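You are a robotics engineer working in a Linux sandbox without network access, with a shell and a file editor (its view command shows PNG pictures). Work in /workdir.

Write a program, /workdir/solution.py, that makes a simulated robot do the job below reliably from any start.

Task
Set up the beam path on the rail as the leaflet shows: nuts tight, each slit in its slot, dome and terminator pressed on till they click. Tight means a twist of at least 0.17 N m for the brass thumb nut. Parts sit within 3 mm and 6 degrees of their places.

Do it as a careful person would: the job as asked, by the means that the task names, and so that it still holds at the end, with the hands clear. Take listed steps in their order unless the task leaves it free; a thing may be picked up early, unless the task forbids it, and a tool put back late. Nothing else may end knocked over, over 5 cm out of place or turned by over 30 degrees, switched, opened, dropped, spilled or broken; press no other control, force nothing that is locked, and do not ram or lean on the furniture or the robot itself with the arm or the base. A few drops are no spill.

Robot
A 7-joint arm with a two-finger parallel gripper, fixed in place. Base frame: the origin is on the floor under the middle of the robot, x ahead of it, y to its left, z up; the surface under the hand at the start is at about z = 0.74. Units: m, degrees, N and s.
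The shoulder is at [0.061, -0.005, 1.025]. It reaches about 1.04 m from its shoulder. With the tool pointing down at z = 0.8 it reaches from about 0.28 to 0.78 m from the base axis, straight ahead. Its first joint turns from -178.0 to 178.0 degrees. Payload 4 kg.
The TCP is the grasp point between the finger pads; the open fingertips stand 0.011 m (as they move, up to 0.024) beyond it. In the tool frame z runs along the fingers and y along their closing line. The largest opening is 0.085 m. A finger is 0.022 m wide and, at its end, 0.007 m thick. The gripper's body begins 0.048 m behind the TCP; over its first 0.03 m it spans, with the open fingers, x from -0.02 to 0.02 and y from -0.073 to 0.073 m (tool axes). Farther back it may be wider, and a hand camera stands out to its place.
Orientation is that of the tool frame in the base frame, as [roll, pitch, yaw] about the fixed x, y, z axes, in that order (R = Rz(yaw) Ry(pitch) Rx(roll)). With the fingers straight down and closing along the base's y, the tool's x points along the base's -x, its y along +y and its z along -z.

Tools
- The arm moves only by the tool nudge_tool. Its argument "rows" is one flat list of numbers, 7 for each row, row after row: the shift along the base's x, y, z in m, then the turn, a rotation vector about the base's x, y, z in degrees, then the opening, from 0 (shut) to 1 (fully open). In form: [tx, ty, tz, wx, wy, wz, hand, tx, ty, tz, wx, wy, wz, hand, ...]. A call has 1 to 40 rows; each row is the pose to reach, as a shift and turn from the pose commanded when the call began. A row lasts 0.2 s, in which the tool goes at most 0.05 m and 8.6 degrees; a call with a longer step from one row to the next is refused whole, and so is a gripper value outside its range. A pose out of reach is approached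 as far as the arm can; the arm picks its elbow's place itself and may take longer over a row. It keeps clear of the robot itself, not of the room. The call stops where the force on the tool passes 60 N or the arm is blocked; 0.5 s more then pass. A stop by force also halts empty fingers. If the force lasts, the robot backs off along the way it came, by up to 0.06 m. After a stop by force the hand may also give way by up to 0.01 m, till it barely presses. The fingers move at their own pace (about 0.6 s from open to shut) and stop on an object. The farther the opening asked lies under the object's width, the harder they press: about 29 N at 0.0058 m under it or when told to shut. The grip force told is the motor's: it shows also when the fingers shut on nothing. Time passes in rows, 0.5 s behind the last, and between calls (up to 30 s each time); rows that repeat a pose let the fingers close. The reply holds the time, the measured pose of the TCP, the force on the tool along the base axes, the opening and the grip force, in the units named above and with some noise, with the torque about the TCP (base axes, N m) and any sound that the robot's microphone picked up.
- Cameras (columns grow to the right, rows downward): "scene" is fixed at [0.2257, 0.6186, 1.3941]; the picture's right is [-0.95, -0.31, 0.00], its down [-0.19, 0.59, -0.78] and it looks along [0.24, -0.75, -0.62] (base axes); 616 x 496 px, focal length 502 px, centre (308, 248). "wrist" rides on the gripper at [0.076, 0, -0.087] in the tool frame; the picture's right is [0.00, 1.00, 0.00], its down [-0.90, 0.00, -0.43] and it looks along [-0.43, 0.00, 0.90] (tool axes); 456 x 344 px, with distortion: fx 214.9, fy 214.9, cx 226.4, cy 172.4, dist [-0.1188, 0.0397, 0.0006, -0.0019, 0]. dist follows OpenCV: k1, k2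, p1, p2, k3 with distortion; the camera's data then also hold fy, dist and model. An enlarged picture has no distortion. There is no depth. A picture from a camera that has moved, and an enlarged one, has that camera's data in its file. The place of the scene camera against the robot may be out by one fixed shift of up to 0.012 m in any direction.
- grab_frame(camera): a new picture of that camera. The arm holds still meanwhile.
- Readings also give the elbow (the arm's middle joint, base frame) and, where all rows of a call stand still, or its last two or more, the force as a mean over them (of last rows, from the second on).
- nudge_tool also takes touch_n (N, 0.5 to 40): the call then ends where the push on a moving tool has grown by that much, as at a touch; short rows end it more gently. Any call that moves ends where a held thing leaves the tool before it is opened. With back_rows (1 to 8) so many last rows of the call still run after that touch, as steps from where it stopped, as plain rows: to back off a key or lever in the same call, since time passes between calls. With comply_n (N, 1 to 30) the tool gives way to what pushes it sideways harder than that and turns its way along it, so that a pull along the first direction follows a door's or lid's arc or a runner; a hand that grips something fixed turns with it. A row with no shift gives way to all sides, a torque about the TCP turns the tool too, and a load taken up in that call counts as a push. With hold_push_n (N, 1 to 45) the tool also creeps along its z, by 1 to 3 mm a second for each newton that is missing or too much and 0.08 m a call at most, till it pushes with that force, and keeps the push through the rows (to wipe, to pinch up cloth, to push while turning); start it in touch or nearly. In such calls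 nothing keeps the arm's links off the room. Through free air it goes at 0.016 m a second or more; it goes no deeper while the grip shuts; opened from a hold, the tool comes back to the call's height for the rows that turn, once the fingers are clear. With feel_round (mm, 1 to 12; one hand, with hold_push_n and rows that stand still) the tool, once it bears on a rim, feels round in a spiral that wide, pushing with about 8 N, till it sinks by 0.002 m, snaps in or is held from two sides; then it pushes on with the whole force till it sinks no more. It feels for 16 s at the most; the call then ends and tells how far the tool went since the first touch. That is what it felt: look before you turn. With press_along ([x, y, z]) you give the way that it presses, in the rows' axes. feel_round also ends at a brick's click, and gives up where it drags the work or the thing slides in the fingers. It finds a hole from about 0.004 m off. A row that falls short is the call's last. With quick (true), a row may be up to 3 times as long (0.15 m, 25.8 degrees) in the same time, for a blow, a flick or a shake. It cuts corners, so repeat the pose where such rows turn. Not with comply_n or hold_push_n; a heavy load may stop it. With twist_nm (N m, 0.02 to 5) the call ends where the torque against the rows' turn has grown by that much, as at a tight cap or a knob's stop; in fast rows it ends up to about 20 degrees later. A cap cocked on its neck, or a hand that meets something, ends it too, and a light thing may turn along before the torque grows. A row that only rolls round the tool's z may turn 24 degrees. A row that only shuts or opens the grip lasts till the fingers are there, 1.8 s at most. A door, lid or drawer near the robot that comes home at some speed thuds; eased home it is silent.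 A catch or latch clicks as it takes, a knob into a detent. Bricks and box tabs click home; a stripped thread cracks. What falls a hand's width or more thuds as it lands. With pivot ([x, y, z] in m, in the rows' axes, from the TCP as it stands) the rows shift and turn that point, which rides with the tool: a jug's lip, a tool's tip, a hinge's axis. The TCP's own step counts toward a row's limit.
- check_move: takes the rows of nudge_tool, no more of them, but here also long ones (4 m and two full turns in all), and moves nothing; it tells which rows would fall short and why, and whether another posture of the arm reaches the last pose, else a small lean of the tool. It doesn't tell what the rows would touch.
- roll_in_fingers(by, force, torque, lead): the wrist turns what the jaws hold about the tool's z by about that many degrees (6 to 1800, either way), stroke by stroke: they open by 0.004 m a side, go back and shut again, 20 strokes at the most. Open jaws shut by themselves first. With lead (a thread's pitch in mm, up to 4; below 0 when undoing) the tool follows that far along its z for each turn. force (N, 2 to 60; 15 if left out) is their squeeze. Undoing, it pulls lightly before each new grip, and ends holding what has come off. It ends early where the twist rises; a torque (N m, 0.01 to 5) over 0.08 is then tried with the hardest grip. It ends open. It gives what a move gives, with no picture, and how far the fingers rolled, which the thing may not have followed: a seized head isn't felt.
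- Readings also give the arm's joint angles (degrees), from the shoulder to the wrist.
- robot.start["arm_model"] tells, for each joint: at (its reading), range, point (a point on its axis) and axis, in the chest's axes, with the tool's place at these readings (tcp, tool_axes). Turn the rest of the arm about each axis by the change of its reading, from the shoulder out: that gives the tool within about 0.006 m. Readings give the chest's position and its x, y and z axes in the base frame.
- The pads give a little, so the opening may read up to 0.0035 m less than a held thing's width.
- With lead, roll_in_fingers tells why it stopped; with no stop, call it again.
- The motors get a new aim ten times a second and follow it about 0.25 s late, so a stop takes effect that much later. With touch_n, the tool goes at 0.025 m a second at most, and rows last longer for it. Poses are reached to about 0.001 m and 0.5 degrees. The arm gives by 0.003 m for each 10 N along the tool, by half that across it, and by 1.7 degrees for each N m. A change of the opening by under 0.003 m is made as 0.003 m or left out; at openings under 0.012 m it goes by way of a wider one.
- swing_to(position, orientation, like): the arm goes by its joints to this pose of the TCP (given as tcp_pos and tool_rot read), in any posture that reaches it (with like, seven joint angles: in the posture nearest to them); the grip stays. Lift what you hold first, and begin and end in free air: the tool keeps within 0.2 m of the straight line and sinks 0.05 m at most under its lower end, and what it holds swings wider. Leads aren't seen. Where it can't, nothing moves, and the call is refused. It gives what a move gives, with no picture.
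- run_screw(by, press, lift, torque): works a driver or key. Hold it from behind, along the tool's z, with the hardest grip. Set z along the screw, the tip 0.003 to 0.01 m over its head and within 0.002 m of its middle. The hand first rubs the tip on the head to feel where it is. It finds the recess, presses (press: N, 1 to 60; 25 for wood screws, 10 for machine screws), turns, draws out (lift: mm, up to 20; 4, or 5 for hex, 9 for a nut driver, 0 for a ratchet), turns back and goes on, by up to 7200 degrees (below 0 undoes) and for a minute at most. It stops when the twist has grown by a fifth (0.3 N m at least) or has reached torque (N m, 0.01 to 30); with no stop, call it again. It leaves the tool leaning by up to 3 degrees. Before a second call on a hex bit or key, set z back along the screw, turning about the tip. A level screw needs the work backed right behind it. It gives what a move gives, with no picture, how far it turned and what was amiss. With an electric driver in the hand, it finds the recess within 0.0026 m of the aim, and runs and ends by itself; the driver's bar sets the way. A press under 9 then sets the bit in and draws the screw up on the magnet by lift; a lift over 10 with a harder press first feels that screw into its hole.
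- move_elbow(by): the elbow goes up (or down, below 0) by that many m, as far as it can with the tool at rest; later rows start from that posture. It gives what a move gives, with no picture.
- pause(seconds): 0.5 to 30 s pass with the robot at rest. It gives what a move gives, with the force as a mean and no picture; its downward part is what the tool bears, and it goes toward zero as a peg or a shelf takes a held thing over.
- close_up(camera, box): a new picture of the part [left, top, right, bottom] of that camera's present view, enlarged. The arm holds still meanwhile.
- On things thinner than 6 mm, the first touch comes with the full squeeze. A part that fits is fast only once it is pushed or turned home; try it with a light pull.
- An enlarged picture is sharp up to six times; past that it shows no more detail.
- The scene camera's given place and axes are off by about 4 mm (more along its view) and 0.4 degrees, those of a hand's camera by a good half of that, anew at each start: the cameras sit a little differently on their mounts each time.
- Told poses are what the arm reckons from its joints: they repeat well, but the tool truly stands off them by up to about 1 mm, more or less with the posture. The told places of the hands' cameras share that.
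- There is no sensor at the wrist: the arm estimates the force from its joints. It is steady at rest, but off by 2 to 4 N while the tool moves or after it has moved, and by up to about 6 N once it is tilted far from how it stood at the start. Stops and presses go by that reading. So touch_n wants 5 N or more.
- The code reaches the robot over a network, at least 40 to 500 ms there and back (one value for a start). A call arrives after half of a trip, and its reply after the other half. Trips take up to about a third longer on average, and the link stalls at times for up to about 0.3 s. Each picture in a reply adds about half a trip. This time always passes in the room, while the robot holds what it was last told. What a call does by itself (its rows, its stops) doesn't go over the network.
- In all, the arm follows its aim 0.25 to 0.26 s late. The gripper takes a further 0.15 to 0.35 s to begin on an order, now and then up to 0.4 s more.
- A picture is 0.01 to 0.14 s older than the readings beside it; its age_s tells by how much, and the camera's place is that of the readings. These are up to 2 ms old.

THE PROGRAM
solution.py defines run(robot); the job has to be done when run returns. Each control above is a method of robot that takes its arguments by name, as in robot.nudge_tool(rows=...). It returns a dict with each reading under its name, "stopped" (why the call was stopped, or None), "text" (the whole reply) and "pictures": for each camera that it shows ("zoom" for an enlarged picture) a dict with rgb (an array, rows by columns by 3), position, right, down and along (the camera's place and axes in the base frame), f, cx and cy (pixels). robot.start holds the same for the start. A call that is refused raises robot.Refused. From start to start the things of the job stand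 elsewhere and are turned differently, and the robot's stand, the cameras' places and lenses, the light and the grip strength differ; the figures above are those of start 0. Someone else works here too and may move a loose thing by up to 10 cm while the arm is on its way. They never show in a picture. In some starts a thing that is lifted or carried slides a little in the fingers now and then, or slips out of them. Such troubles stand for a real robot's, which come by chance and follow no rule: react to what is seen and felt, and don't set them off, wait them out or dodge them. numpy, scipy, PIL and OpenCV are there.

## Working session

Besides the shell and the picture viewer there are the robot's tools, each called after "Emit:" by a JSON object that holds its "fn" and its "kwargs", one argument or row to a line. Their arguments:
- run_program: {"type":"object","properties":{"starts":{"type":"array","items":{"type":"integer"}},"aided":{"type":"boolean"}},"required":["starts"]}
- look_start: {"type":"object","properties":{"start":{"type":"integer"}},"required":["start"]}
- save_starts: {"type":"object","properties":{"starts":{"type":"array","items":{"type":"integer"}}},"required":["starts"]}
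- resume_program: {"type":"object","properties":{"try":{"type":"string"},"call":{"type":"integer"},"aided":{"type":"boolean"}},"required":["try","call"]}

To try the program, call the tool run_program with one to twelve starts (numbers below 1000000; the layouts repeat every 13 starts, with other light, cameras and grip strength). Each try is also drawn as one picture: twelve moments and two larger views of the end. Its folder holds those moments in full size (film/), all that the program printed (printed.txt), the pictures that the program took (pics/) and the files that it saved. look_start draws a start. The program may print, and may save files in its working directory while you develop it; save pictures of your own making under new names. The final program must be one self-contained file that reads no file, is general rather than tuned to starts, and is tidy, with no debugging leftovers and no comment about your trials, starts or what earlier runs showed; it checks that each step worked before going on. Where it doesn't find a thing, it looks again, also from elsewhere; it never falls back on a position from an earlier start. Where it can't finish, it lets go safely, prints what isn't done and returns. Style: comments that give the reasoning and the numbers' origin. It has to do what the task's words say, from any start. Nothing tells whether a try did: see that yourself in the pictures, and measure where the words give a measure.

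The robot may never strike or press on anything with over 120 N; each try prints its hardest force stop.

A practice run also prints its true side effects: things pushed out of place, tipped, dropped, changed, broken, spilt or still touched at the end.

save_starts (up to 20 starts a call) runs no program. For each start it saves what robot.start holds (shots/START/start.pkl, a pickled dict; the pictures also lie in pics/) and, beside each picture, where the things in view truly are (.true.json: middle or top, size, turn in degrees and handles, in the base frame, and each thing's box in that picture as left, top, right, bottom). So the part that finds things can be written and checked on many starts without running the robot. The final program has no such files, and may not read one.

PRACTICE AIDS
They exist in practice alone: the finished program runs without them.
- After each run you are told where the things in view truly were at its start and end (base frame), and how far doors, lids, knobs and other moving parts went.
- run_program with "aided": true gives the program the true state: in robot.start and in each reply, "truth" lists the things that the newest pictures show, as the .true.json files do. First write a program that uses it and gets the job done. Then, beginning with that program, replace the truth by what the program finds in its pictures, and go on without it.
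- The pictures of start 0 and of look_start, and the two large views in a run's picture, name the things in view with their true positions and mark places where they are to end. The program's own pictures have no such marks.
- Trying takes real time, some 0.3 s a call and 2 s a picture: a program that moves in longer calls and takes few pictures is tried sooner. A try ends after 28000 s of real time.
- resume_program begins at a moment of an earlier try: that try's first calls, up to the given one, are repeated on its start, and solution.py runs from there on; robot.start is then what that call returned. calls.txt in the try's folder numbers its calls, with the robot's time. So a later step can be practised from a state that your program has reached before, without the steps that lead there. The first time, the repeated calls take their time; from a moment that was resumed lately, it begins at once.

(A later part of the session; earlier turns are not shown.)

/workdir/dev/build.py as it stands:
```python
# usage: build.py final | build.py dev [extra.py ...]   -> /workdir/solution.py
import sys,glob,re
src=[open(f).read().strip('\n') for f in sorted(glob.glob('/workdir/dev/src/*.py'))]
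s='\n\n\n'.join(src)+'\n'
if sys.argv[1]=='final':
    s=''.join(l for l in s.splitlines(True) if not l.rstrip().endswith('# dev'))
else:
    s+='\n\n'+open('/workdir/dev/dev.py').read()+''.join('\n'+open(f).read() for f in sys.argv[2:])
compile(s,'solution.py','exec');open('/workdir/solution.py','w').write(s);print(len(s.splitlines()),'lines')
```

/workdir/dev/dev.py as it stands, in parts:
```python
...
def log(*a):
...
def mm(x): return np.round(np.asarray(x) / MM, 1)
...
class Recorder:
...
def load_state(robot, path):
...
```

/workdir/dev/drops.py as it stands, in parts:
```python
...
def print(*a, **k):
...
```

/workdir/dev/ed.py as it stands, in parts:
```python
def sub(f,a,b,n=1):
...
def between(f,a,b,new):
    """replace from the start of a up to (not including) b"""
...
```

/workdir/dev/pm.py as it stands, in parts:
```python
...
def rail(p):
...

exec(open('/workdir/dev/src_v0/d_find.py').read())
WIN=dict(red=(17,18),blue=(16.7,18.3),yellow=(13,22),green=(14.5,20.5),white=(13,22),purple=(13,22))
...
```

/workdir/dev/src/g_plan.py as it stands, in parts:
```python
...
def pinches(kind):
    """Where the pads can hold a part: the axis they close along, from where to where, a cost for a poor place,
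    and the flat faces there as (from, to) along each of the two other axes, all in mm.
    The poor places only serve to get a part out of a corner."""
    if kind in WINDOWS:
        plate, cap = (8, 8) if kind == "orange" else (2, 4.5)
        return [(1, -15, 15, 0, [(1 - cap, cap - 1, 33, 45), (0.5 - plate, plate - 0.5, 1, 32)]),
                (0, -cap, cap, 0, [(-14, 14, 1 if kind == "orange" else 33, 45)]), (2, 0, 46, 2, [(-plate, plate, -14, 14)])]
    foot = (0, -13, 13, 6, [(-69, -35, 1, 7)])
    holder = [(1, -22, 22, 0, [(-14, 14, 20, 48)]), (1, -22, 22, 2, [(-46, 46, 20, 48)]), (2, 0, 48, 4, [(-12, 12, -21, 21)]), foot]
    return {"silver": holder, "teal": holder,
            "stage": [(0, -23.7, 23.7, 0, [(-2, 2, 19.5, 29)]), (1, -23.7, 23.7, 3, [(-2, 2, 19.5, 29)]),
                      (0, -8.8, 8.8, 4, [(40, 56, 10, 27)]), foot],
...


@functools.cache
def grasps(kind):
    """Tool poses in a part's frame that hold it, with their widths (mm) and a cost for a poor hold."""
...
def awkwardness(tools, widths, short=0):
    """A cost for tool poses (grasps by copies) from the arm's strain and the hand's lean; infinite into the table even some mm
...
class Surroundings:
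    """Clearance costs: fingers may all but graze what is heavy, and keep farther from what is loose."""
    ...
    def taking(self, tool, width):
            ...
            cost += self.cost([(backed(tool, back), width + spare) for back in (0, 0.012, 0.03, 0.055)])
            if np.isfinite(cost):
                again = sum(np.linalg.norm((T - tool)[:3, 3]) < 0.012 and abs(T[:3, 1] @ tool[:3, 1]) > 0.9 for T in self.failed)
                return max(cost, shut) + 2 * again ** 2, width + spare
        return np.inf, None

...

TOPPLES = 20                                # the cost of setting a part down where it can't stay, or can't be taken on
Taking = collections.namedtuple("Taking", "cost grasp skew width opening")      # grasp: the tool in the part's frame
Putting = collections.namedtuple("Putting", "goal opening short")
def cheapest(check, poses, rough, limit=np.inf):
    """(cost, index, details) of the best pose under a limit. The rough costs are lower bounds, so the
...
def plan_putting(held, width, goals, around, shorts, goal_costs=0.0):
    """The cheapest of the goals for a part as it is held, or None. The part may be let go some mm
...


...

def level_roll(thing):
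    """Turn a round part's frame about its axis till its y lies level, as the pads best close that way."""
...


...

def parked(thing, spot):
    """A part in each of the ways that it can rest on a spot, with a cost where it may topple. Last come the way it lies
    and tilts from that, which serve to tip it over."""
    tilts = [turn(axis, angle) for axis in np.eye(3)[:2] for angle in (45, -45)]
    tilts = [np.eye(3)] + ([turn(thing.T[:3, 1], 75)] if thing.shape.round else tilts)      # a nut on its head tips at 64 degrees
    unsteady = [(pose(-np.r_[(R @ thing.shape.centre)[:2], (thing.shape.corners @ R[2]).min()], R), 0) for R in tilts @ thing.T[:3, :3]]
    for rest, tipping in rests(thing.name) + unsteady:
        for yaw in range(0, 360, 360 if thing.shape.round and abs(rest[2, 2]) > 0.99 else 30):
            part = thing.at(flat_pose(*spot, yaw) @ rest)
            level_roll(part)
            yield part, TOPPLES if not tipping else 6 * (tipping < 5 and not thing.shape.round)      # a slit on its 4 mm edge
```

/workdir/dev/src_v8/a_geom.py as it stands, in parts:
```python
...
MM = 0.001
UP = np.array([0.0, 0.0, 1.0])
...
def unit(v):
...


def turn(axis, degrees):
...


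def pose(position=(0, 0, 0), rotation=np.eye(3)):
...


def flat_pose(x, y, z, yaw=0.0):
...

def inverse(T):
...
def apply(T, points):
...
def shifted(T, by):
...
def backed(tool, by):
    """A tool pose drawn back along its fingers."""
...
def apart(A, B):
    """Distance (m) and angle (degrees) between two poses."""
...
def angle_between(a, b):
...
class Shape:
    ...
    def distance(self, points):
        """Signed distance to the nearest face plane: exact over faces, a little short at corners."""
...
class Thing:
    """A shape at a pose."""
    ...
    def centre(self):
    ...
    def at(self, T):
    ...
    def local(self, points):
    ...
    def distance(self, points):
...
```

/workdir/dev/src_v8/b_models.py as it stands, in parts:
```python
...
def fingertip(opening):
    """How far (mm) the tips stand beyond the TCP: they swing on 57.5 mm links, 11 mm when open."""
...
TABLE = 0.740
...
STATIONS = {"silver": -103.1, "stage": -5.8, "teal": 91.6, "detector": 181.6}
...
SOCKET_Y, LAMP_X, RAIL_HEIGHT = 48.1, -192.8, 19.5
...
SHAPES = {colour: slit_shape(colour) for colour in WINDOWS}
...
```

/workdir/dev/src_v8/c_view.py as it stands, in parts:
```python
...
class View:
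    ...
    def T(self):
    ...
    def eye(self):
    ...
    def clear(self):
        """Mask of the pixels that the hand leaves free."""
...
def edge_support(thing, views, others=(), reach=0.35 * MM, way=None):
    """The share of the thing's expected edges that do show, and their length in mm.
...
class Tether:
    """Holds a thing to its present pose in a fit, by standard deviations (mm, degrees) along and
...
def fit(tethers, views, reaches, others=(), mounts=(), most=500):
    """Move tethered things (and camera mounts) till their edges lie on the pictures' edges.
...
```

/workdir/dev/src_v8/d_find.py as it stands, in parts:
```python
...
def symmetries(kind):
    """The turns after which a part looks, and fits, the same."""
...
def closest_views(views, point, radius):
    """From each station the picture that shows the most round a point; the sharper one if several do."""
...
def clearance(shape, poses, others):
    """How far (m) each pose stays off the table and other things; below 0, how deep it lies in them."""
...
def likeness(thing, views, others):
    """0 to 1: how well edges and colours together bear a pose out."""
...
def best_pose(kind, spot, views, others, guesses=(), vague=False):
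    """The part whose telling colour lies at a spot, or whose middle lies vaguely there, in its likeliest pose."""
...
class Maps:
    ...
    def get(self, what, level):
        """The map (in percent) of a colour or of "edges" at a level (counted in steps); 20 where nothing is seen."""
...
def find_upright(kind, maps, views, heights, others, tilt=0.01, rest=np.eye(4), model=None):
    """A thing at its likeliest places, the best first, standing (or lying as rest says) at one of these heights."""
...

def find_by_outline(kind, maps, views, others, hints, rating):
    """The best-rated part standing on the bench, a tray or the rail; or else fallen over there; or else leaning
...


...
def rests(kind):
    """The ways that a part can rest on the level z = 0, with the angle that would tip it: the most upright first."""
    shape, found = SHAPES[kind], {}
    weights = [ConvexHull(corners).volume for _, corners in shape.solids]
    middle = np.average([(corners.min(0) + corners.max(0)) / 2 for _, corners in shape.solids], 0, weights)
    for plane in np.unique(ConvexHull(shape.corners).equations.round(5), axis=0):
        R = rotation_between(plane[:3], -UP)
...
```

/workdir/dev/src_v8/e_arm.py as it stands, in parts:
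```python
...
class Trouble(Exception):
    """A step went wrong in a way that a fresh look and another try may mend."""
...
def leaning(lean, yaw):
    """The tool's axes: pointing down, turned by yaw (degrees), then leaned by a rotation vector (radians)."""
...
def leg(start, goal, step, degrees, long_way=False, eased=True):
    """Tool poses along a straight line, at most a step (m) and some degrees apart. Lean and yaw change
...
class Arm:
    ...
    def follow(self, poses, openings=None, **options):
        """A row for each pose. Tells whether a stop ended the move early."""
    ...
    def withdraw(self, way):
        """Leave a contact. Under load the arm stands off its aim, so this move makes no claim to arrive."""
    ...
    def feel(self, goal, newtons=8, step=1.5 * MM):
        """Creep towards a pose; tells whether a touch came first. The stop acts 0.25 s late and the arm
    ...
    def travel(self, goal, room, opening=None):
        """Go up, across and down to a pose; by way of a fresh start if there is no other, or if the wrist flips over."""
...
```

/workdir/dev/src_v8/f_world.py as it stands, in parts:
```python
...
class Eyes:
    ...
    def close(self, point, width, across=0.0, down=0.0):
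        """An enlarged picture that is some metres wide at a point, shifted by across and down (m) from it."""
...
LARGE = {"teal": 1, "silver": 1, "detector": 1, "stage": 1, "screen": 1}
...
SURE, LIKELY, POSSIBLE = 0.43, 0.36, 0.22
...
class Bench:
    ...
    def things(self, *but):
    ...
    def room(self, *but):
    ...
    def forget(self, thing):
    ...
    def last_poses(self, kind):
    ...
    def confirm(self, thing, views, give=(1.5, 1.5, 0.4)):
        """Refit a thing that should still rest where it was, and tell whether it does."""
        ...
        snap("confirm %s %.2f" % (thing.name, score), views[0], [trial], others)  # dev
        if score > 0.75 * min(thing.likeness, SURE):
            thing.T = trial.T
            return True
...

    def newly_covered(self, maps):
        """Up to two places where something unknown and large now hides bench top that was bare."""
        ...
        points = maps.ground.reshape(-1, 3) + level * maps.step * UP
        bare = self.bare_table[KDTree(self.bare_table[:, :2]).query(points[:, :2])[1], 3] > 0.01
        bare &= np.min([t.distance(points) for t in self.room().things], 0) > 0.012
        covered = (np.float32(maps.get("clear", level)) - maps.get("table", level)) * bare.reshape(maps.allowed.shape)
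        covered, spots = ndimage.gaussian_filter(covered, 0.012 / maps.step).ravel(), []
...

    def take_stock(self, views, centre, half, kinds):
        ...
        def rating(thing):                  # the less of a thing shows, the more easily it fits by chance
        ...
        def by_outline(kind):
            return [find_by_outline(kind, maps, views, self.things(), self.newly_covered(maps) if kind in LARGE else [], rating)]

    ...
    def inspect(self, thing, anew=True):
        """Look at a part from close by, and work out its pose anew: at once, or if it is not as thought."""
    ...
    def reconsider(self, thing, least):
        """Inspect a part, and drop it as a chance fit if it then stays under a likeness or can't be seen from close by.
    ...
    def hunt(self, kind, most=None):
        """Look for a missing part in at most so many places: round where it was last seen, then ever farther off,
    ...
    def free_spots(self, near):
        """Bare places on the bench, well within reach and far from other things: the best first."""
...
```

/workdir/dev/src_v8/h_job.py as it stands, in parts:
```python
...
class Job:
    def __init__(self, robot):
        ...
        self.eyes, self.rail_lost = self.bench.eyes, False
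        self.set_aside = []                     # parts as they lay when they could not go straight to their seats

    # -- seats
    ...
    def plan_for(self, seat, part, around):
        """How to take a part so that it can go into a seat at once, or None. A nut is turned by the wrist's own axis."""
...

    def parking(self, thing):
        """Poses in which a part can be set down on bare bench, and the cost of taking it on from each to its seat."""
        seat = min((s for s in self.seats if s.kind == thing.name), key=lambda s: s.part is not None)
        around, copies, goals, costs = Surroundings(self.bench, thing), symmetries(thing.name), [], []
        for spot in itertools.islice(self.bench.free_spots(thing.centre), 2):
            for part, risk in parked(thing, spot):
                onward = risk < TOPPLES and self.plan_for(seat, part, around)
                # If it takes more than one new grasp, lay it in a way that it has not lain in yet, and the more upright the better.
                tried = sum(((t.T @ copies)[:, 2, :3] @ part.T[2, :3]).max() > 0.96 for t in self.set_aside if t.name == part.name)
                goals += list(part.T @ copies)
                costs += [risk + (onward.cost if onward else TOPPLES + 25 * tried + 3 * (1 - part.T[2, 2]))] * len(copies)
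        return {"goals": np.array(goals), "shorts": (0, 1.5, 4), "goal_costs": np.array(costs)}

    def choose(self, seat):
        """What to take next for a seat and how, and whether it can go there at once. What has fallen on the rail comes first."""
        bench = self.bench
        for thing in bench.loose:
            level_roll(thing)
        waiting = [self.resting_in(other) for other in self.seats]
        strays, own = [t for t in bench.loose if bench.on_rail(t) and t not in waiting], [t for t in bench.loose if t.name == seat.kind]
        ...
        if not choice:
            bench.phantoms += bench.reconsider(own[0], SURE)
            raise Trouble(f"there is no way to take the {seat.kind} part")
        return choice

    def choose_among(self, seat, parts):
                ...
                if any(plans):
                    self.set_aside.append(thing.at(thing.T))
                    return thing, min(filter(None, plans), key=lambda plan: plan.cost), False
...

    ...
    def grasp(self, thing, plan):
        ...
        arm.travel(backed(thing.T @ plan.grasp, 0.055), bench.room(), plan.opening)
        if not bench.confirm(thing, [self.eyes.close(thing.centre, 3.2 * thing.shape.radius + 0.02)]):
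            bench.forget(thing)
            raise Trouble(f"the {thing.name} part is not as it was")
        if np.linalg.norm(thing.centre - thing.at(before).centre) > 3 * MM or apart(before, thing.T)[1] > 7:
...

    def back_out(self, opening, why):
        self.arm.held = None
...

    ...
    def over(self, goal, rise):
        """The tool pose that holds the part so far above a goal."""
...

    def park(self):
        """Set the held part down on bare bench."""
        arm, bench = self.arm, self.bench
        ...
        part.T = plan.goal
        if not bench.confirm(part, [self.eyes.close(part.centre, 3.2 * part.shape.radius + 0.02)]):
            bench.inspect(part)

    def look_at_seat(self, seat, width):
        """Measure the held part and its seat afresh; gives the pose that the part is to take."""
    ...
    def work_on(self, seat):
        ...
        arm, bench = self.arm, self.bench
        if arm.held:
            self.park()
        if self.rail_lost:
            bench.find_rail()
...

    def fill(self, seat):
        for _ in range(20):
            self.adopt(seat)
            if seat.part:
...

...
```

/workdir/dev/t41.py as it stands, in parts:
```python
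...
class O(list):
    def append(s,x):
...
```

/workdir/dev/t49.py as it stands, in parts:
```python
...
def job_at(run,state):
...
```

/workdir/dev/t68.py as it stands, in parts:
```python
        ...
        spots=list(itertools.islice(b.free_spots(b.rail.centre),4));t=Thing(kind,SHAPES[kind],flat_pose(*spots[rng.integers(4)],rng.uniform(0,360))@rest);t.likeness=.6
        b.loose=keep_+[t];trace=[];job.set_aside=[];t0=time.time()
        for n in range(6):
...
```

```bash
cd /workdir && export OMP_NUM_THREADS=1 OPENBLAS_NUM_THREADS=1 && cat > /tmp/e1.py <<'E'
exec(open('/workdir/dev/ed.py').read())
# confirm by edges alone
sub('f_world.py','''        if score > 0.75 * min(thing.likeness, SURE):
            thing.T''','''        support, length = edge_support(trial, views, others, 0.45 * MM)     # metal seen at a slant loses its colour
        log("  edges", support, length)  # dev
        if score > 0.75 * min(thing.likeness, SURE) or support * length / (length + 30) > 0.62:
            thing.T''')
# twin and last pose
between('d_find.py','def find_by_outline','@functools.cache\ndef rests','''def find_by_outline(kind, maps, views, others, guesses, hints, rating):
    """The best-rated part standing on the bench, a tray or the rail; or else fallen over there; or else leaning
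    on something, near some hints or where it half fitted."""
    def polished(thing):
        near = closest_views(views, thing.centre, thing.shape.radius) or views
        fit([Tether(thing, 2, 3)], near, (1.2, 0.8, 0.6, 0.45), others)
        thing.likeness = likeness(thing, near, others)
        log("    outline", kind, thing.T[2, :3], thing.likeness, rating(thing), thing.centre)  # dev
        return thing

    found, seeds, enough = [], [], 0.5 if kind in STATIONS or kind == "screen" else 0.6
    for rest in [np.eye(4)] + [rest for rest, _ in rests(kind) if rest[2, 2] < 0.99]:
        fits = find_upright(kind, maps, views, TABLE + np.array([8, 0, RAIL_HEIGHT]) * MM, others, 3, rest)
        found += fits
        if rating(polished(max(fits, key=rating))) > enough:
            break
    for spot in hints + [t.centre for t in sorted(filter(rating, found), key=rating, reverse=True)]:
        if len(seeds) == 4 + len(hints) or max(map(rating, found)) > enough:
            break
        if all(np.linalg.norm(spot - seed) > 0.35 * SHAPES[kind].radius for seed in seeds):
            seeds.append(spot)
            found.append(best_pose(kind, spot, views, others, vague=True))
            log("    leaning", kind, found[-1].likeness, rating(found[-1]), found[-1].centre, found[-1].T[2, :3])  # dev
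    best = max(found, key=rating)           # a carrier looks much the same with its foot the other way round
    return max([best] + [polished(best.at(T)) for T in [best.T @ flat_pose(0, 0, 0, 180)] + guesses], key=rating)


def mass_centre(shape):
    weights = [ConvexHull(corners).volume for _, corners in shape.solids]
    return np.average([(corners.min(0) + corners.max(0)) / 2 for _, corners in shape.solids], 0, weights)


''')
sub('d_find.py','''    shape, found = SHAPES[kind], {}
    weights = [ConvexHull(corners).volume for _, corners in shape.solids]
    middle = np.average([(corners.min(0) + corners.max(0)) / 2 for _, corners in shape.solids], 0, weights)
''','''    shape, middle, found = SHAPES[kind], mass_centre(SHAPES[kind]), {}
''')
sub('f_world.py','''            return [find_by_outline(kind, maps, views, self.things(), self.newly_covered(maps) if kind in LARGE else [], rating)]''',
'''            hints = self.newly_covered(maps) if kind in LARGE else []
            return [find_by_outline(kind, maps, views, self.things(), self.last_poses(kind), hints, rating)]''')
between('g_plan.py','def parked(thing, spot):','','''def parked(thing, spot):
    """A part in each of the ways that it can rest on a spot, with the angle that would tip it. Last, with no such angle,
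    come the way that it lies now and tilts from that which make it fall over."""
    corners, middle, lying = thing.shape.corners, mass_centre(thing.shape), thing.T[:3, :3]
    level, tilts, angles = unit(lying[:, np.abs(lying[2]).argmin()] * [1, 1, 0]), [lying], np.arange(10, 180, 10)
    for yaw in (0, 180) if thing.shape.round else (0, 90, 180, 270):
        turns = np.array([turn(turn(UP, yaw) @ level, angle) @ lying for angle in angles])
        past_the_top = np.argmax(np.diff(((middle - corners) @ turns[:, 2].T).max(0)) < 0) + 1
        tilts += list(turns[past_the_top::3][:2])
    for rest, tipping in rests(thing.name) + [(pose(-np.r_[(R @ middle)[:2], (corners @ R[2]).min()], R), 0) for R in tilts]:
        for yaw in range(0, 360, 360 if thing.shape.round and abs(rest[2, 2]) > 0.99 else 30 if tipping else 60):
            part = thing.at(flat_pose(*spot, yaw) @ rest)
            level_roll(part)
            yield part, tipping
''')
sub('g_plan.py','''TOPPLES = 20                                # the cost of setting a part down where it can't stay, or can't be taken on
''','')
between('h_job.py','    def parking(self, thing):','    def choose(self, seat):','''    def parking(self, thing):
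        """Poses in which a part can be set down on bare bench, and the cost of taking it on from each to its seat."""
        seat = min((s for s in self.seats if s.kind == thing.name), key=lambda s: s.part is not None)
        around, copies, goals, costs = Surroundings(self.bench, thing), symmetries(thing.name), [], []
        tried = np.reshape([t.T @ copies for t in self.dead_ends if t.name == thing.name], (-1, len(copies), 4, 4))
        for spot in itertools.islice(self.bench.free_spots(thing.centre), 2):
            for part, tipping in parked(thing, spot):
                onward = tipping and self.plan_for(seat, part, around)
                same_face = np.sum((tried[..., 2, :3] @ part.T[2, :3]).max(1) > 0.96)
                same_turn = np.sum(np.sum(tried[..., :3, :3] * part.T[:3, :3], (2, 3)).max(1) > 1 + 2 * math.cos(math.radians(40)))
                if onward:                  # a slit on its 4 mm edge may topple
                    cost = onward.cost + 6 * (tipping < 5 and not thing.shape.round) + 8 * max(same_face - 1, 0)
                else:                       # more grasps will follow: best it lies steadily, more upright, and in a new way
                    cost = 20 + 4 * (tipping < 20) + 4 * (not tipping) + 3 * (1 - part.T[2, 2]) + 4 * same_face + 20 * same_turn
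                goals += list(part.T @ copies)
                costs += [cost] * len(copies)
        return {"goals": np.array(goals), "shorts": (0, 1.5, 4), "goal_costs": np.array(costs)}

''')
sub('h_job.py','''        self.set_aside = []                     # parts as they lay when they could not go straight to their seats
''','''        self.dead_ends = []                     # parts posed as they could not go straight to their seats, or did not stay
        self.doubted = []                       # the places where a last look before a grasp did not bear a part out
''')
sub('h_job.py','self.set_aside.append(thing.at(thing.T))','self.dead_ends.append(thing.at(thing.T))')
sub('h_job.py','''        if not bench.confirm(thing, [self.eyes.close(thing.centre, 3.2 * thing.shape.radius + 0.02)]):
            bench.forget(thing)
''','''        found_again = any(np.linalg.norm(thing.centre - place) < 2 * MM for place in self.doubted)
        if not bench.confirm(thing, [self.eyes.close(thing.centre, 3.2 * thing.shape.radius + 0.02)]) and not found_again:
            self.doubted.append(thing.centre)
            bench.forget(thing)
''')
sub('h_job.py','''    def park(self):
        """Set the held part down on bare bench."""''','''    def park(self, doubtful=False):
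        """Set the held part down on bare bench. If its pose is in doubt, work that out anew."""''')
sub('h_job.py','''        if not bench.confirm(part, [self.eyes.close(part.centre, 3.2 * part.shape.radius + 0.02)]):
            bench.inspect(part)

    def look_at_seat''','''        if doubtful or not bench.confirm(part, [self.eyes.close(part.centre, 3.2 * part.shape.radius + 0.02)]):
            self.dead_ends.append(part.at(part.T))
            bench.inspect(part)

    def look_at_seat''')
sub('h_job.py','''        if arm.held:
            self.park()
        if self.rail_lost:''','''        if arm.held:
            self.park(doubtful=True)
        if self.rail_lost:''')
sub('h_job.py','''    def fill(self, seat):
''','''    def fill(self, seat):
        self.dead_ends.clear()
''')
sub('g_plan.py','''        return [(1, -15, 15, 0, [(1 - cap, cap - 1, 33, 45), (0.5 - plate, plate - 0.5, 1, 32)]),
                (0, -cap, cap, 0, [(-14, 14, 1 if kind == "orange" else 33, 45)]), (2, 0, 46, 2, [(-plate, plate, -14, 14)])]''',
'''        ends = [(2, 0, 46, 2, [(-plate, plate, -14, 14)])] * (kind == "orange")     # a pad rides over the end of a thin plate
        return [(1, -15, 15, 0, [(1 - cap, cap - 1, 33, 45), (0.5 - plate, plate - 0.5, 1, 32)]),
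                (0, -cap, cap, 0, [(-14, 14, 1 if kind == "orange" else 33, 45)])] + ends''')
E
python3 /tmp/e1.py && sed -i 's/job.set_aside=\[\]/job.dead_ends=[]/' dev/t68.py && (python3 dev/dry.py 0,1,3,4,5,6 > /tmp/dry0.txt 2>&1 & python3 dev/dry.py 7,8,9,10,12 > /tmp/dry1.txt 2>&1; wait); cat /tmp/dry?.txt | sed "s/{'rows'.*}//; s/'nut:2.[0-9]*\/[0-9]*', //g"
```

```text
0 42s  takes 21 ['red:12.1/15', 'red:8.58/45'] []
1 33s  takes 23 ['nut:7.21/12', 'orange:1.61/16', 'terminator:13.6/30', 'green:7.29/41', 'orange:9.93/1', 'orange:7.66/45', 'terminator:6.35/45'] []
3 18s  takes 23 ['nut:5.53/17', 'nut:7.01/17', 'white:14.1/6', 'white:10.6/41', 'terminator:5.75/44'] []
4 31s  takes 24 ['nut:6.03/54', 'nut:6.45/11', 'nut:7.19/11', 'orange:1.09/1', 'green:11.2/15', 'green:7.73/60', 'orange:8.53/11', 'orange:1.26/0', 'terminator:6.47/44'] []
5 11s  takes 22 ['nut:6/7', 'terminator:15.8/33', 'terminator:7.32/30'] []
6 37s  takes 24 ['nut:8.82/30', 'nut:4.72/45', 'dome:4.11/0', 'purple:19.9/5', 'purple:9.04/56', 'dome:2.06/0', 'terminator:11.9/15', 'terminator:6.69/45'] []
7 39s  takes 21 ['yellow:11.6/4', 'yellow:8.02/41', 'orange:8.41/60', 'terminator:7.82/46'] []
8 30s  takes 23 ['nut:5.32/53', 'orange:1.11/1', 'blue:5.21/29', 'green:18.4/35', 'green:7.43/41', 'orange:6.19/31', 'orange:1.26/0', 'terminator:11.9/1', 'terminator:6.53/45'] []
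9 15s  takes 23 ['nut:8.53/18', 'nut:4.84/45', 'nut:8.24/9', 'nut:4.84/45', 'blue:12.5/8', 'blue:1.57/0', 'dome:8.22/30', 'terminator:10.7/30'] []
10 26s  takes 23 ['nut:3.74/1', 'nut:8.28/13', 'nut:4.82/45', 'orange:1.09/1', 'green:11.7/5', 'green:8.32/41', 'orange:9.42/4', 'orange:7.07/45', 'terminator:9.38/60'] ['NOROUTE margin 0.015']
12 31s  takes 23 ['nut:6.52/57', 'orange:1.09/0', 'red:12.5/5', 'red:9.08/41', 'orange:8.96/1', 'purple:7.52/40', 'orange:7.51/30', 'terminator:11.6/1', 'terminator:7.6/45'] []
```

```bash
cd /workdir && export OMP_NUM_THREADS=1 OPENBLAS_NUM_THREADS=1 && cat > /tmp/e1.py <<'E'
exec(open('/workdir/dev/ed.py').read())
sub('g_plan.py','''def level_roll(thing):''','''def plan_dragging(thing, bench):
    """Where the shut fingertips can press on a part that no grasp reaches, and the way to drag it on to bare bench; or None."""
    shape, around = thing.shape, Surroundings(bench, thing, -1.5)
    ways = np.array([turn(UP, angle) @ [length, 0, 0] for length in (0.04, 0.07, 0.1) for angle in range(0, 360, 15)])
    ends = (thing.centre + ways) * [1, 1, 0] + (TABLE + 0.005) * UP
    clear = np.min([bench.bareness(ends)] + [t.distance(ends) for t in bench.room(thing).things], 0)
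    tops = apply(thing.T, shape.skin[shape.skin_normals @ thing.T[2, :3] > 0.7])
    tops = tops[::1 + len(tops) // 12]
    leans = [np.zeros(3)] + [turn(UP, angle) @ [0.3, 0, 0] for angle in range(0, 360, 90)]
    tools = np.array([backed(pose(top, leaning(lean, yaw)), fingertip(0) * MM) for top in tops for lean in leans for yaw in range(0, 360, 20)])
    rough = awkwardness(tools[None], np.zeros(1), 3)[0] + np.linalg.norm(tools[:, :2, 3] - thing.centre[:2], axis=1) / 0.01
    for k in np.argsort(0.2 * np.linalg.norm(ways, axis=1) - np.minimum(clear, 0.04)):
        path = np.linspace(0.1, 1, 10)[:, None] * ways[k] + 2 * MM * UP
        if clear[k] > 0.012 and clearance(shape, np.array([shifted(thing.T, step) for step in path]), around.firm.things).min() > -MM:
            best = cheapest(lambda tool: (around.cost([(backed(tool, 0.03), 0)] + [(shifted(tool, step), 0) for step in path[::3]]), None), tools, rough)
            if best:
                return tools[best[1]], ways[k]
    return None


def level_roll(thing):''')
sub('g_plan.py','''            if np.isfinite(cost):
                again = sum(np.linalg.norm((T - tool)[:3, 3]) < 0.012 and abs(T[:3, 1] @ tool[:3, 1]) > 0.9 for T in self.failed)
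                return max(cost, shut) + 2 * again ** 2, width + spare
''','''            if np.isfinite(cost):
                again = sum(np.linalg.norm((T - tool)[:3, 3]) < 0.012 and abs(T[:3, 1] @ tool[:3, 1]) > 0.9 for T in self.failed)
                return max(cost, shut) + (0, 2, 8, np.inf)[min(again, 3)], width + spare
''')
sub('f_world.py','''        bare = self.bare_table[KDTree(self.bare_table[:, :2]).query(points[:, :2])[1], 3] > 0.01
        bare &= np.min([t.distance(points) for t in self.room().things], 0) > 0.012
''','''        bare = (self.bareness(points) > 0.01) & (np.min([t.distance(points) for t in self.room().things], 0) > 0.012)
''')
sub('f_world.py','''    def newly_covered(self, maps):''','''    def bareness(self, points):
        """How far round some points the bench top was bare at first."""
        return self.bare_table[KDTree(self.bare_table[:, :2]).query(points[:, :2])[1], 3]

    def newly_covered(self, maps):''')
sub('h_job.py','''            bench.phantoms += bench.reconsider(own[0], SURE)
            raise Trouble(f"there is no way''','''            bench.phantoms += bench.reconsider(own[0], SURE)
            any(self.drag(t) for t in bench.loose if t.name == seat.kind)
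            raise Trouble(f"there is no way''')
sub('h_job.py','''    def back_out(self, opening, why):''','''    def drag(self, thing):
        """Draw a part out into the open under the fingertips, which grip it better than the bench does. Tells whether there was a way."""
        arm, plan = self.arm, plan_dragging(thing, self.bench)
        log("drag", thing.name, plan and (plan[0][:3, 3], angle_between(plan[0][:3, 2], -UP), plan[1]))  # dev
        if plan:
            tool, way = plan
            arm.travel(backed(tool, 0.03), self.bench.room(), 0)
            self.bench.forget(thing)
            if arm.feel(backed(tool, -0.004), 6):
                arm.follow(leg(arm.aim, shifted(arm.aim, way), 0.004, 2, eased=False), hold_push_n=8)
                log("  dragged", arm.tool[:3, 3], arm.force, arm.stopped)  # dev
            arm.withdraw(0.05 * UP)
        return bool(plan)

    def back_out(self, opening, why):''')
E
python3 /tmp/e1.py; cat dev/x1.py; cat > dev/t75.py <<'E'
__name__='x';exec(open('/workdir/dev/t49.py').read())
job=job_at('024_start8',639);b=job.bench;t=next(t for t in b.loose if t.name=='blue');t0=time.time();p=plan_dragging(t,b);print(t.centre,b.rail.local(t.centre),p,time.time()-t0)
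E
python3 dev/t75.py; tail -3 runs/024_start8/calls.txt; ls runs/024_start8 | grep -v "^o[0-9]\|^state"
```

```text
def run(robot):
    job=load_state(Recorder(robot),'/workdir/runs/010_start0/state160.pkl')
    bench, arm = job.bench, job.arm
    seat = job.seats[5]
    nut = min((t for t in bench.loose if t.name == 'nut'), key=lambda t: np.linalg.norm(t.centre[:2] - [0.331, -0.424]))
    level_roll(nut)
    plan = plan_taking(nut, job.seat_pose(seat) @ symmetries('nut'), Surroundings(bench, nut), (0,), straight=True)
    job.take(nut, plan); job.insert(seat); job.release(); start = arm.aim
    def truth():
        r = arm.call('grab_frame', camera='wrist'); t = r.get('truth')
        t = t if isinstance(t, list) else [dict(name=k, **v) if isinstance(v, dict) else v for k, v in t.items()]
        return [{k: v for k, v in x.items() if k not in ('box', 'size', 'name')} for x in t if 'nut' in str(x) and 'thumb' in str(x)]
    def rolled(a, b, sunk, step=23.5):
        return [shifted(start, -sunk * MM * UP) @ flat_pose(0, 0, 0, x) for x in np.linspace(a, b, math.ceil(abs(b - a) / step) + 1)[1:]]
    log(truth())
    arm.follow(rolled(0, 75, 0)); turned = 75; log(turned, truth())
    def stroke(n, size, step=23.5):
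        nonlocal turned
        sunk = min(turned / 360, 5.8)
        back, forth = rolled(75, 75 - size, sunk), rolled(75 - size, 75, sunk, step)
        arm.follow((forth[-1:] * 2 + back + back[-1:] + forth) * n, ([0] + [32] * (1 + len(back)) + [0] * (1 + len(forth))) * n); turned += size * n
    def mz():
        return arm.call('pause', seconds=0.5)['moment'][2]
    for _ in range(6):
        stroke(2, 150); log(turned, truth(), arm.heard)
    for _ in range(14):
        stroke(1, 50, 12); m0 = float(arm.text.split('moment: [')[1].split(']')[0].split(',')[2]); m1 = mz(); arm.fingers(32); m2 = mz()
        log(turned, 'moment', m0, m1, m2, 'held', m1 - m2, truth(), arm.heard); arm.fingers(0)
    for torque in (0.17, 0.25, 0.35, 0.5, 0.7):
        arm.fingers(32); at = heading((inverse(start) @ arm.tool)[:3, 0]); arm.follow(rolled(at, -20, 5.8))
        arm.call('roll_in_fingers', by=90, lead=1.0, torque=torque); arm.aim = arm.tool
        log('builtin', torque, arm.text.split(']]')[-1].replace('\n', ' ; '), truth(), arm.heard)
    arm.withdraw(0.06 * UP)
[ 0.766 -0.324  0.744] [ 0.218  0.069 -0.015] (array([[ 0.898, -0.327,  0.296,  0.766],
       [-0.342, -0.94 , -0.   , -0.325],
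       [ 0.278, -0.101, -0.955,  0.769],
       [ 0.   ,  0.   ,  0.   ,  1.   ]]), array([ 0.02 , -0.035,  0.   ])) 0.08133816719055176
calls.log
calls.pkl
keep.pkl
log.txt
pics
printed.txt
solution.pytail: cannot open 'runs/024_start8/calls.txt' for reading: No such file or directory
```

```bash
cd /workdir && ls runs/023_start10/state* | head -2; grep found runs/023_start10/log.txt | head -22 | cut -c1-100; cat > dev/x3.py <<'E'
def run(robot):
    job=load_state(Recorder(robot),'/workdir/runs/023_start10/state%03d.pkl' % STATE)
    b=job.bench
    for kind in ('green','terminator','nut','blue','white'):
        t=min((t for t in b.loose if t.name==kind),key=lambda t:t.centre[2]);before=t.centre;log('BEFORE',kind,before,t.T[2,:3])
        try:
            if job.drag(t):
                b.hunt(kind,1);t=min((t for t in b.loose if t.name==kind),key=lambda t:np.linalg.norm(t.centre-before));log('AFTER',kind,mm(t.centre-before),t.T[2,:3])
        except Trouble as e: log('TROUBLE',e)
E
```

```text
runs/023_start10/state067.pkl
runs/023_start10/state087.pkl
[59 143s] found teal 0.628 [0.544 0.265 0.772] tilt 0
[59 143s] found detector 0.608 [0.539 0.161 0.783] tilt 0
[59 143s] found stage 0.6 [0.398 0.168 0.763] tilt 1
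[59 143s] found screen 0.566 [0.484 0.215 0.774] tilt 2
[59 143s] found silver 0.445 [0.394 0.272 0.772] tilt 0
[59 213s] found red 0.654 [ 0.536 -0.403  0.764] tilt 1
[59 213s] found blue 0.638 [ 0.577 -0.492  0.763] tilt 0
[59 213s] found green 0.649 [ 0.33  -0.328  0.744] tilt 85
[59 213s] found purple 0.679 [ 0.58  -0.418  0.763] tilt 0
[59 213s] found orange 0.734 [ 0.427 -0.45   0.774] tilt 1
[59 213s] found orange 0.707 [ 0.501 -0.348  0.763] tilt 74
[59 213s] found powder 0.733 [ 0.382 -0.398  0.755] tilt 1
[59 213s] found dome 0.753 [ 0.37  -0.457  0.761] tilt 0
[59 213s] found yellow 0.565 [ 0.451 -0.567  0.771] tilt 0
[59 213s] found nut 0.721 [ 0.373 -0.578  0.752] tilt 58
[59 213s] found nut 0.527 [ 0.277 -0.487  0.748] tilt 2
[59 213s] found nut 0.488 [ 0.38  -0.506  0.756] tilt 1
[59 213s] found terminator 0.566 [ 0.275 -0.557  0.748] tilt 89
[59 213s] found white 0.626 [ 0.525 -0.488  0.763] tilt 0
[59 213s] found nut 0.392 [ 0.321 -0.495  0.756] tilt 2
[67 265s] found nut 0.403 [ 0.321 -0.495  0.755] tilt 1
[113 412s] found stage 0.596 [ 0.428 -0.006  0.774] tilt 19
```

```bash
cd /workdir && sed -i "s/% STATE/% 67/; s/('green','terminator','nut','blue','white')/('green','terminator','nut','white')/" dev/x3.py && python3 dev/build.py dev dev/x3.py
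```

```text
2721 lines
```

Emit:
{"fn": "resume_program", "kwargs": {
  "try": "023_start10",
  "call": 67
}}

```text
start 10: the program ran to its end; ended at 286 s after 88 calls; force stops 0; side effects: none; picture: runs/025_start10/film.png
truly, at the start (base frame, m): alignment rail middle [0.504, -0.112, 0.788], turned -92.0 degrees; silver slit holder middle [0.394, 0.271, 0.772], turned -93.0 degrees; sample stage middle [0.398, 0.168, 0.762], turned -93.0 degrees; teal slit holder middle [0.544, 0.264, 0.772], turned -93.0 degrees; strip detector middle [0.539, 0.16, 0.783], turned -93.0 degrees; brass scatter screen middle [0.484, 0.215, 0.774], turned -93.0 degrees; orange foil cassette middle [0.501, -0.348, 0.763], turned 88.0 degrees; red divergence slit middle [0.536, -0.403, 0.763], turned -84.0 degrees; yellow beam mask middle [0.451, -0.567, 0.771], turned -11.0 degrees; blue guard slit middle [0.577, -0.492, 0.763], turned -68.0 degrees; green receiving slit middle [0.329, -0.328, 0.744], turned 114.0 degrees; white beta filter middle [0.525, -0.488, 0.763], turned 24.0 degrees; purple attenuator middle [0.58, -0.418, 0.763], turned -171.0 degrees; orange foil cassette middle [0.427, -0.45, 0.774], turned -90.0 degrees; pink powder mount middle [0.382, -0.398, 0.755], turned -1.0 degrees; brass thumb nut middle [0.277, -0.487, 0.747], turned 69.0 degrees
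truly, at the end (base frame, m): alignment rail middle [0.504, -0.112, 0.788], turned -92.0 degrees; silver slit holder middle [0.394, 0.271, 0.772], turned -93.0 degrees; sample stage middle [0.398, 0.168, 0.762], turned -93.0 degrees; teal slit holder middle [0.544, 0.264, 0.772], turned -93.0 degrees; strip detector middle [0.539, 0.16, 0.783], turned -93.0 degrees; brass scatter screen middle [0.484, 0.215, 0.774], turned -93.0 degrees; orange foil cassette middle [0.501, -0.348, 0.763], turned 88.0 degrees; red divergence slit middle [0.536, -0.403, 0.763], turned -84.0 degrees; yellow beam mask middle [0.451, -0.567, 0.771], turned -11.0 degrees; blue guard slit middle [0.586, -0.513, 0.744], turned -66.0 degrees; green receiving slit middle [0.37, -0.329, 0.744], turned 114.0 degrees; white beta filter middle [0.537, -0.487, 0.744], turned 25.0 degrees; purple attenuator middle [0.58, -0.418, 0.763], turned -171.0 degrees; orange foil cassette middle [0.427, -0.45, 0.774], turned -90.0 degrees; pink powder mount middle [0.382, -0.398, 0.755], turned -1.0 degrees; brass thumb nut middle [0.278, -0.448, 0.747], turned 69.0 degrees
```

```bash
cd /workdir; grep -E "BEFORE|AFTER|drag|TROUBLE" runs/025_start10/log.txt | cut -c1-200
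```

```text
[67 93s] BEFORE green [ 0.33  -0.328  0.744] [-0.997 -0.006  0.081]
[67 93s] drag green (array([ 0.329, -0.327,  0.769]), np.float64(17.18873385429515), array([0.04, 0.  , 0.  ]))
[72 112s]   dragged [ 0.367 -0.328  0.774] [-1.2  0.3  4.2] None
[89 137s] AFTER green [40.2 -0.5 -0.5] [ 0.995 -0.007  0.099]
[89 137s] BEFORE terminator [ 0.275 -0.557  0.748] [ 0.57  -0.821  0.01 ]
[89 137s] drag terminator (array([ 0.272, -0.557,  0.779]), np.float64(0.00011459347208369784), array([ 0.018, -0.068,  0.   ]))
[111 176s] AFTER terminator [-0.2 -0.2 -0.3] [ 0.991  0.131 -0.013]
[111 176s] BEFORE nut [ 0.277 -0.487  0.747] [-0.014 -0.013  1.   ]
[111 176s] drag nut (array([ 0.279, -0.485,  0.779]), np.float64(0.00011459347208369784), array([0.  , 0.04, 0.  ]))
[115 200s]   dragged [ 0.28  -0.449  0.779] [-0.3 -3.5  6.9] None
[133 226s] AFTER nut [ 0.5 39.4  0.1] [0.013 0.039 0.999]
[133 226s] BEFORE white [ 0.525 -0.488  0.763] [0.002 0.007 1.   ]
[133 226s] drag white (array([ 0.524, -0.485,  0.81 ]), np.float64(0.00011459347208369784), array([0.097, 0.026, 0.   ]))
[136 248s]   dragged [ 0.619 -0.463  0.764] [-4.4 -0.3  6.6] None
[155 282s] AFTER white [ 12.1   0.7 -19.4] [ 0.997 -0.016  0.074]
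```

```bash
cd /workdir && export OMP_NUM_THREADS=1 OPENBLAS_NUM_THREADS=1 && python3 - <<'E'
exec(open('/workdir/dev/ed.py').read())
sub('h_job.py','if arm.feel(backed(tool, -0.004), 6):','if arm.feel(backed(tool, -0.008), 6):')
E
cat > dev/t68.py <<'E'
# every rest of every kind, on the bench: how many parks till it can go to its seat?
__name__='x';exec(open('/workdir/dev/t49.py').read())
import resource
run,kinds=sys.argv[1],sys.argv[2].split(',')
states=sorted(int(f[-7:-4]) for f in glob.glob(f'/workdir/runs/{run}*/state*.pkl'))
rng=np.random.default_rng(0)
def fall(t):
    m=mass_centre(t.shape);R=t.T[:3,:3];h=lambda R:((m-t.shape.corners)@R[2]).max()
    for step in [3]*80+[1]*10+[.3]*10:
        R=min([R]+[turn(turn(UP,a)@[1,0,0],step)@R for a in range(0,360,15)],key=h)
    if t.name=='stage' and R[2,1]<-.9: R=turn(UP,rng.uniform(0,360))@rests('stage')[-1][0][:3,:3]
    return pose(np.r_[t.centre[:2],TABLE+h(R)]-R@m,R)
for kind in kinds:
    for st in states:
        job=job_at(run,st);seat=next(s for s in job.seats if s.part is None)
        if seat.kind==kind: break
    else: print('no state',kind);continue
    b=job.bench;b.reconsider=lambda *a:[];job.drag=lambda t:0;b.loose=[t for t in b.loose if t.name!=kind];keep_=list(b.loose);out=[]
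    for rest,tip in rests(kind)[int(os.environ.get('FROM',0)):]:
      for rep in range(int(os.environ.get('REP',2))):
        spots=list(itertools.islice(b.free_spots(b.rail.centre),4));t=Thing(kind,SHAPES[kind],flat_pose(*spots[rng.integers(4)],rng.uniform(0,360))@rest);t.likeness=.6
        b.loose=keep_+[t];trace=[];job.dead_ends=[];t0=time.time()
        for n in range(12):
            try: thing,plan,direct=job.choose(seat)
            except Trouble as e: trace.append('NONE');break
            trace.append('%.0f'%plan.cost)
            if direct: break
            held=thing.at(inverse(plan.grasp)@plan.skew) ; b.loose.remove(thing)
            p=plan_putting(held,plan.width,around=Surroundings(b,thing),**job.parking(thing));thing.T=p.goal;T=fall(thing)
            if apart(T,thing.T)[1]>8: trace.append('fell%d'%apart(T,thing.T)[1]);job.dead_ends.append(thing.at(thing.T))
            thing.T=T;b.loose.append(thing)
        else: trace.append('LOOP')
        out.append(' '.join(trace))
      print(kind,rest[2,:3].round(2),round(tip),out,'%.0fs'%(time.time()-t0),resource.getrusage(resource.RUSAGE_SELF).ru_maxrss//1024,'MB',flush=True);out=[]
E
(FROM=1 timeout 570 python3 dev/t68.py 023_start10 stage,nut,red,terminator,dome,powder > /tmp/a.txt 2>&1 &  FROM=1 timeout 570 python3 dev/t68.py 023_start10 screen,orange > /tmp/b.txt 2>&1; wait); cat /tmp/a.txt /tmp/b.txt
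```

```text
stage [0.88 0.   0.48] 15 ['8', '10'] 0s 100 MB
stage [-0.88  0.    0.48] 15 ['7', '7'] 0s 100 MB
stage [-0.   -1.   -0.03] 7 ['30 fell71 2', '8 2'] 7s 353 MB
stage [-0. -0. -1.] 52 ['31 35 36 fell149 43 44 46 43 fell105 79 52 fell103 76 79 45 LOOP', '31 35 39 37 fell166 40 fell104 54 56 45 fell92 48 fell93 67 71 95 LOOP'] 79s 353 MB
nut [0.71 0.07 0.71] 4 ['7 3', '7 3'] 4s 676 MB
nut [1.  0.1 0. ] 6 ['9 5', '10 5'] 3s 933 MB
nut [-0. -0. -1.] 64 ['31 39 9 5', '31 39 fell20 9 5'] 6s 933 MB
red [1.   0.   0.08] 57 ['9', '8'] 0s 933 MB
red [-0.    1.    0.01] 11 ['30 15 2', '30 34 fell69 9'] 13s 933 MB
red [-0. -0. -1.] 10 ['32 19 9', '19 9'] 9s 933 MB
terminator [0.99 0.13 0.  ] 7 ['11 7', '13'] 0s 933 MB
terminator [-0. -0. -1.] 28 ['19 7', '17 7'] 8s 933 MB
dome [1.  0.1 0. ] 6 ['8', '11 8'] 11s 933 MB
dome [ 0.14  0.01 -0.99] 4 ['14 8', '14 8'] 11s 933 MB
powder [1.   0.09 0.  ] 5 ['12 9', '11 3'] 64s 1264 MB
powder [-0. -0. -1.] 68 ['17 9', '17 9'] 56s 1264 MB
screen [-0. -1.  0.] 14 ['31 34 fell49 3', '31 34 fell49 3'] 26s 520 MB
screen [1.   0.06 0.  ] 59 ['30 16 4', '30 16 4'] 22s 520 MB
screen [-1.    0.06  0.  ] 59 ['16 4', '30 16 4'] 22s 520 MB
screen [-0.    0.02 -1.  ] 11 ['33 36 16 4', '33 35 fell40 15 4'] 39s 711 MB
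orange [-0.    1.    0.01] 25 ['8 1', '21 10 7'] 20s 711 MB
orange [1. 0. 0.] 62 ['13', '10'] 0s 711 MB
orange [-0. -0. -1.] 16 ['14 7', '14 7'] 11s 711 MB
```

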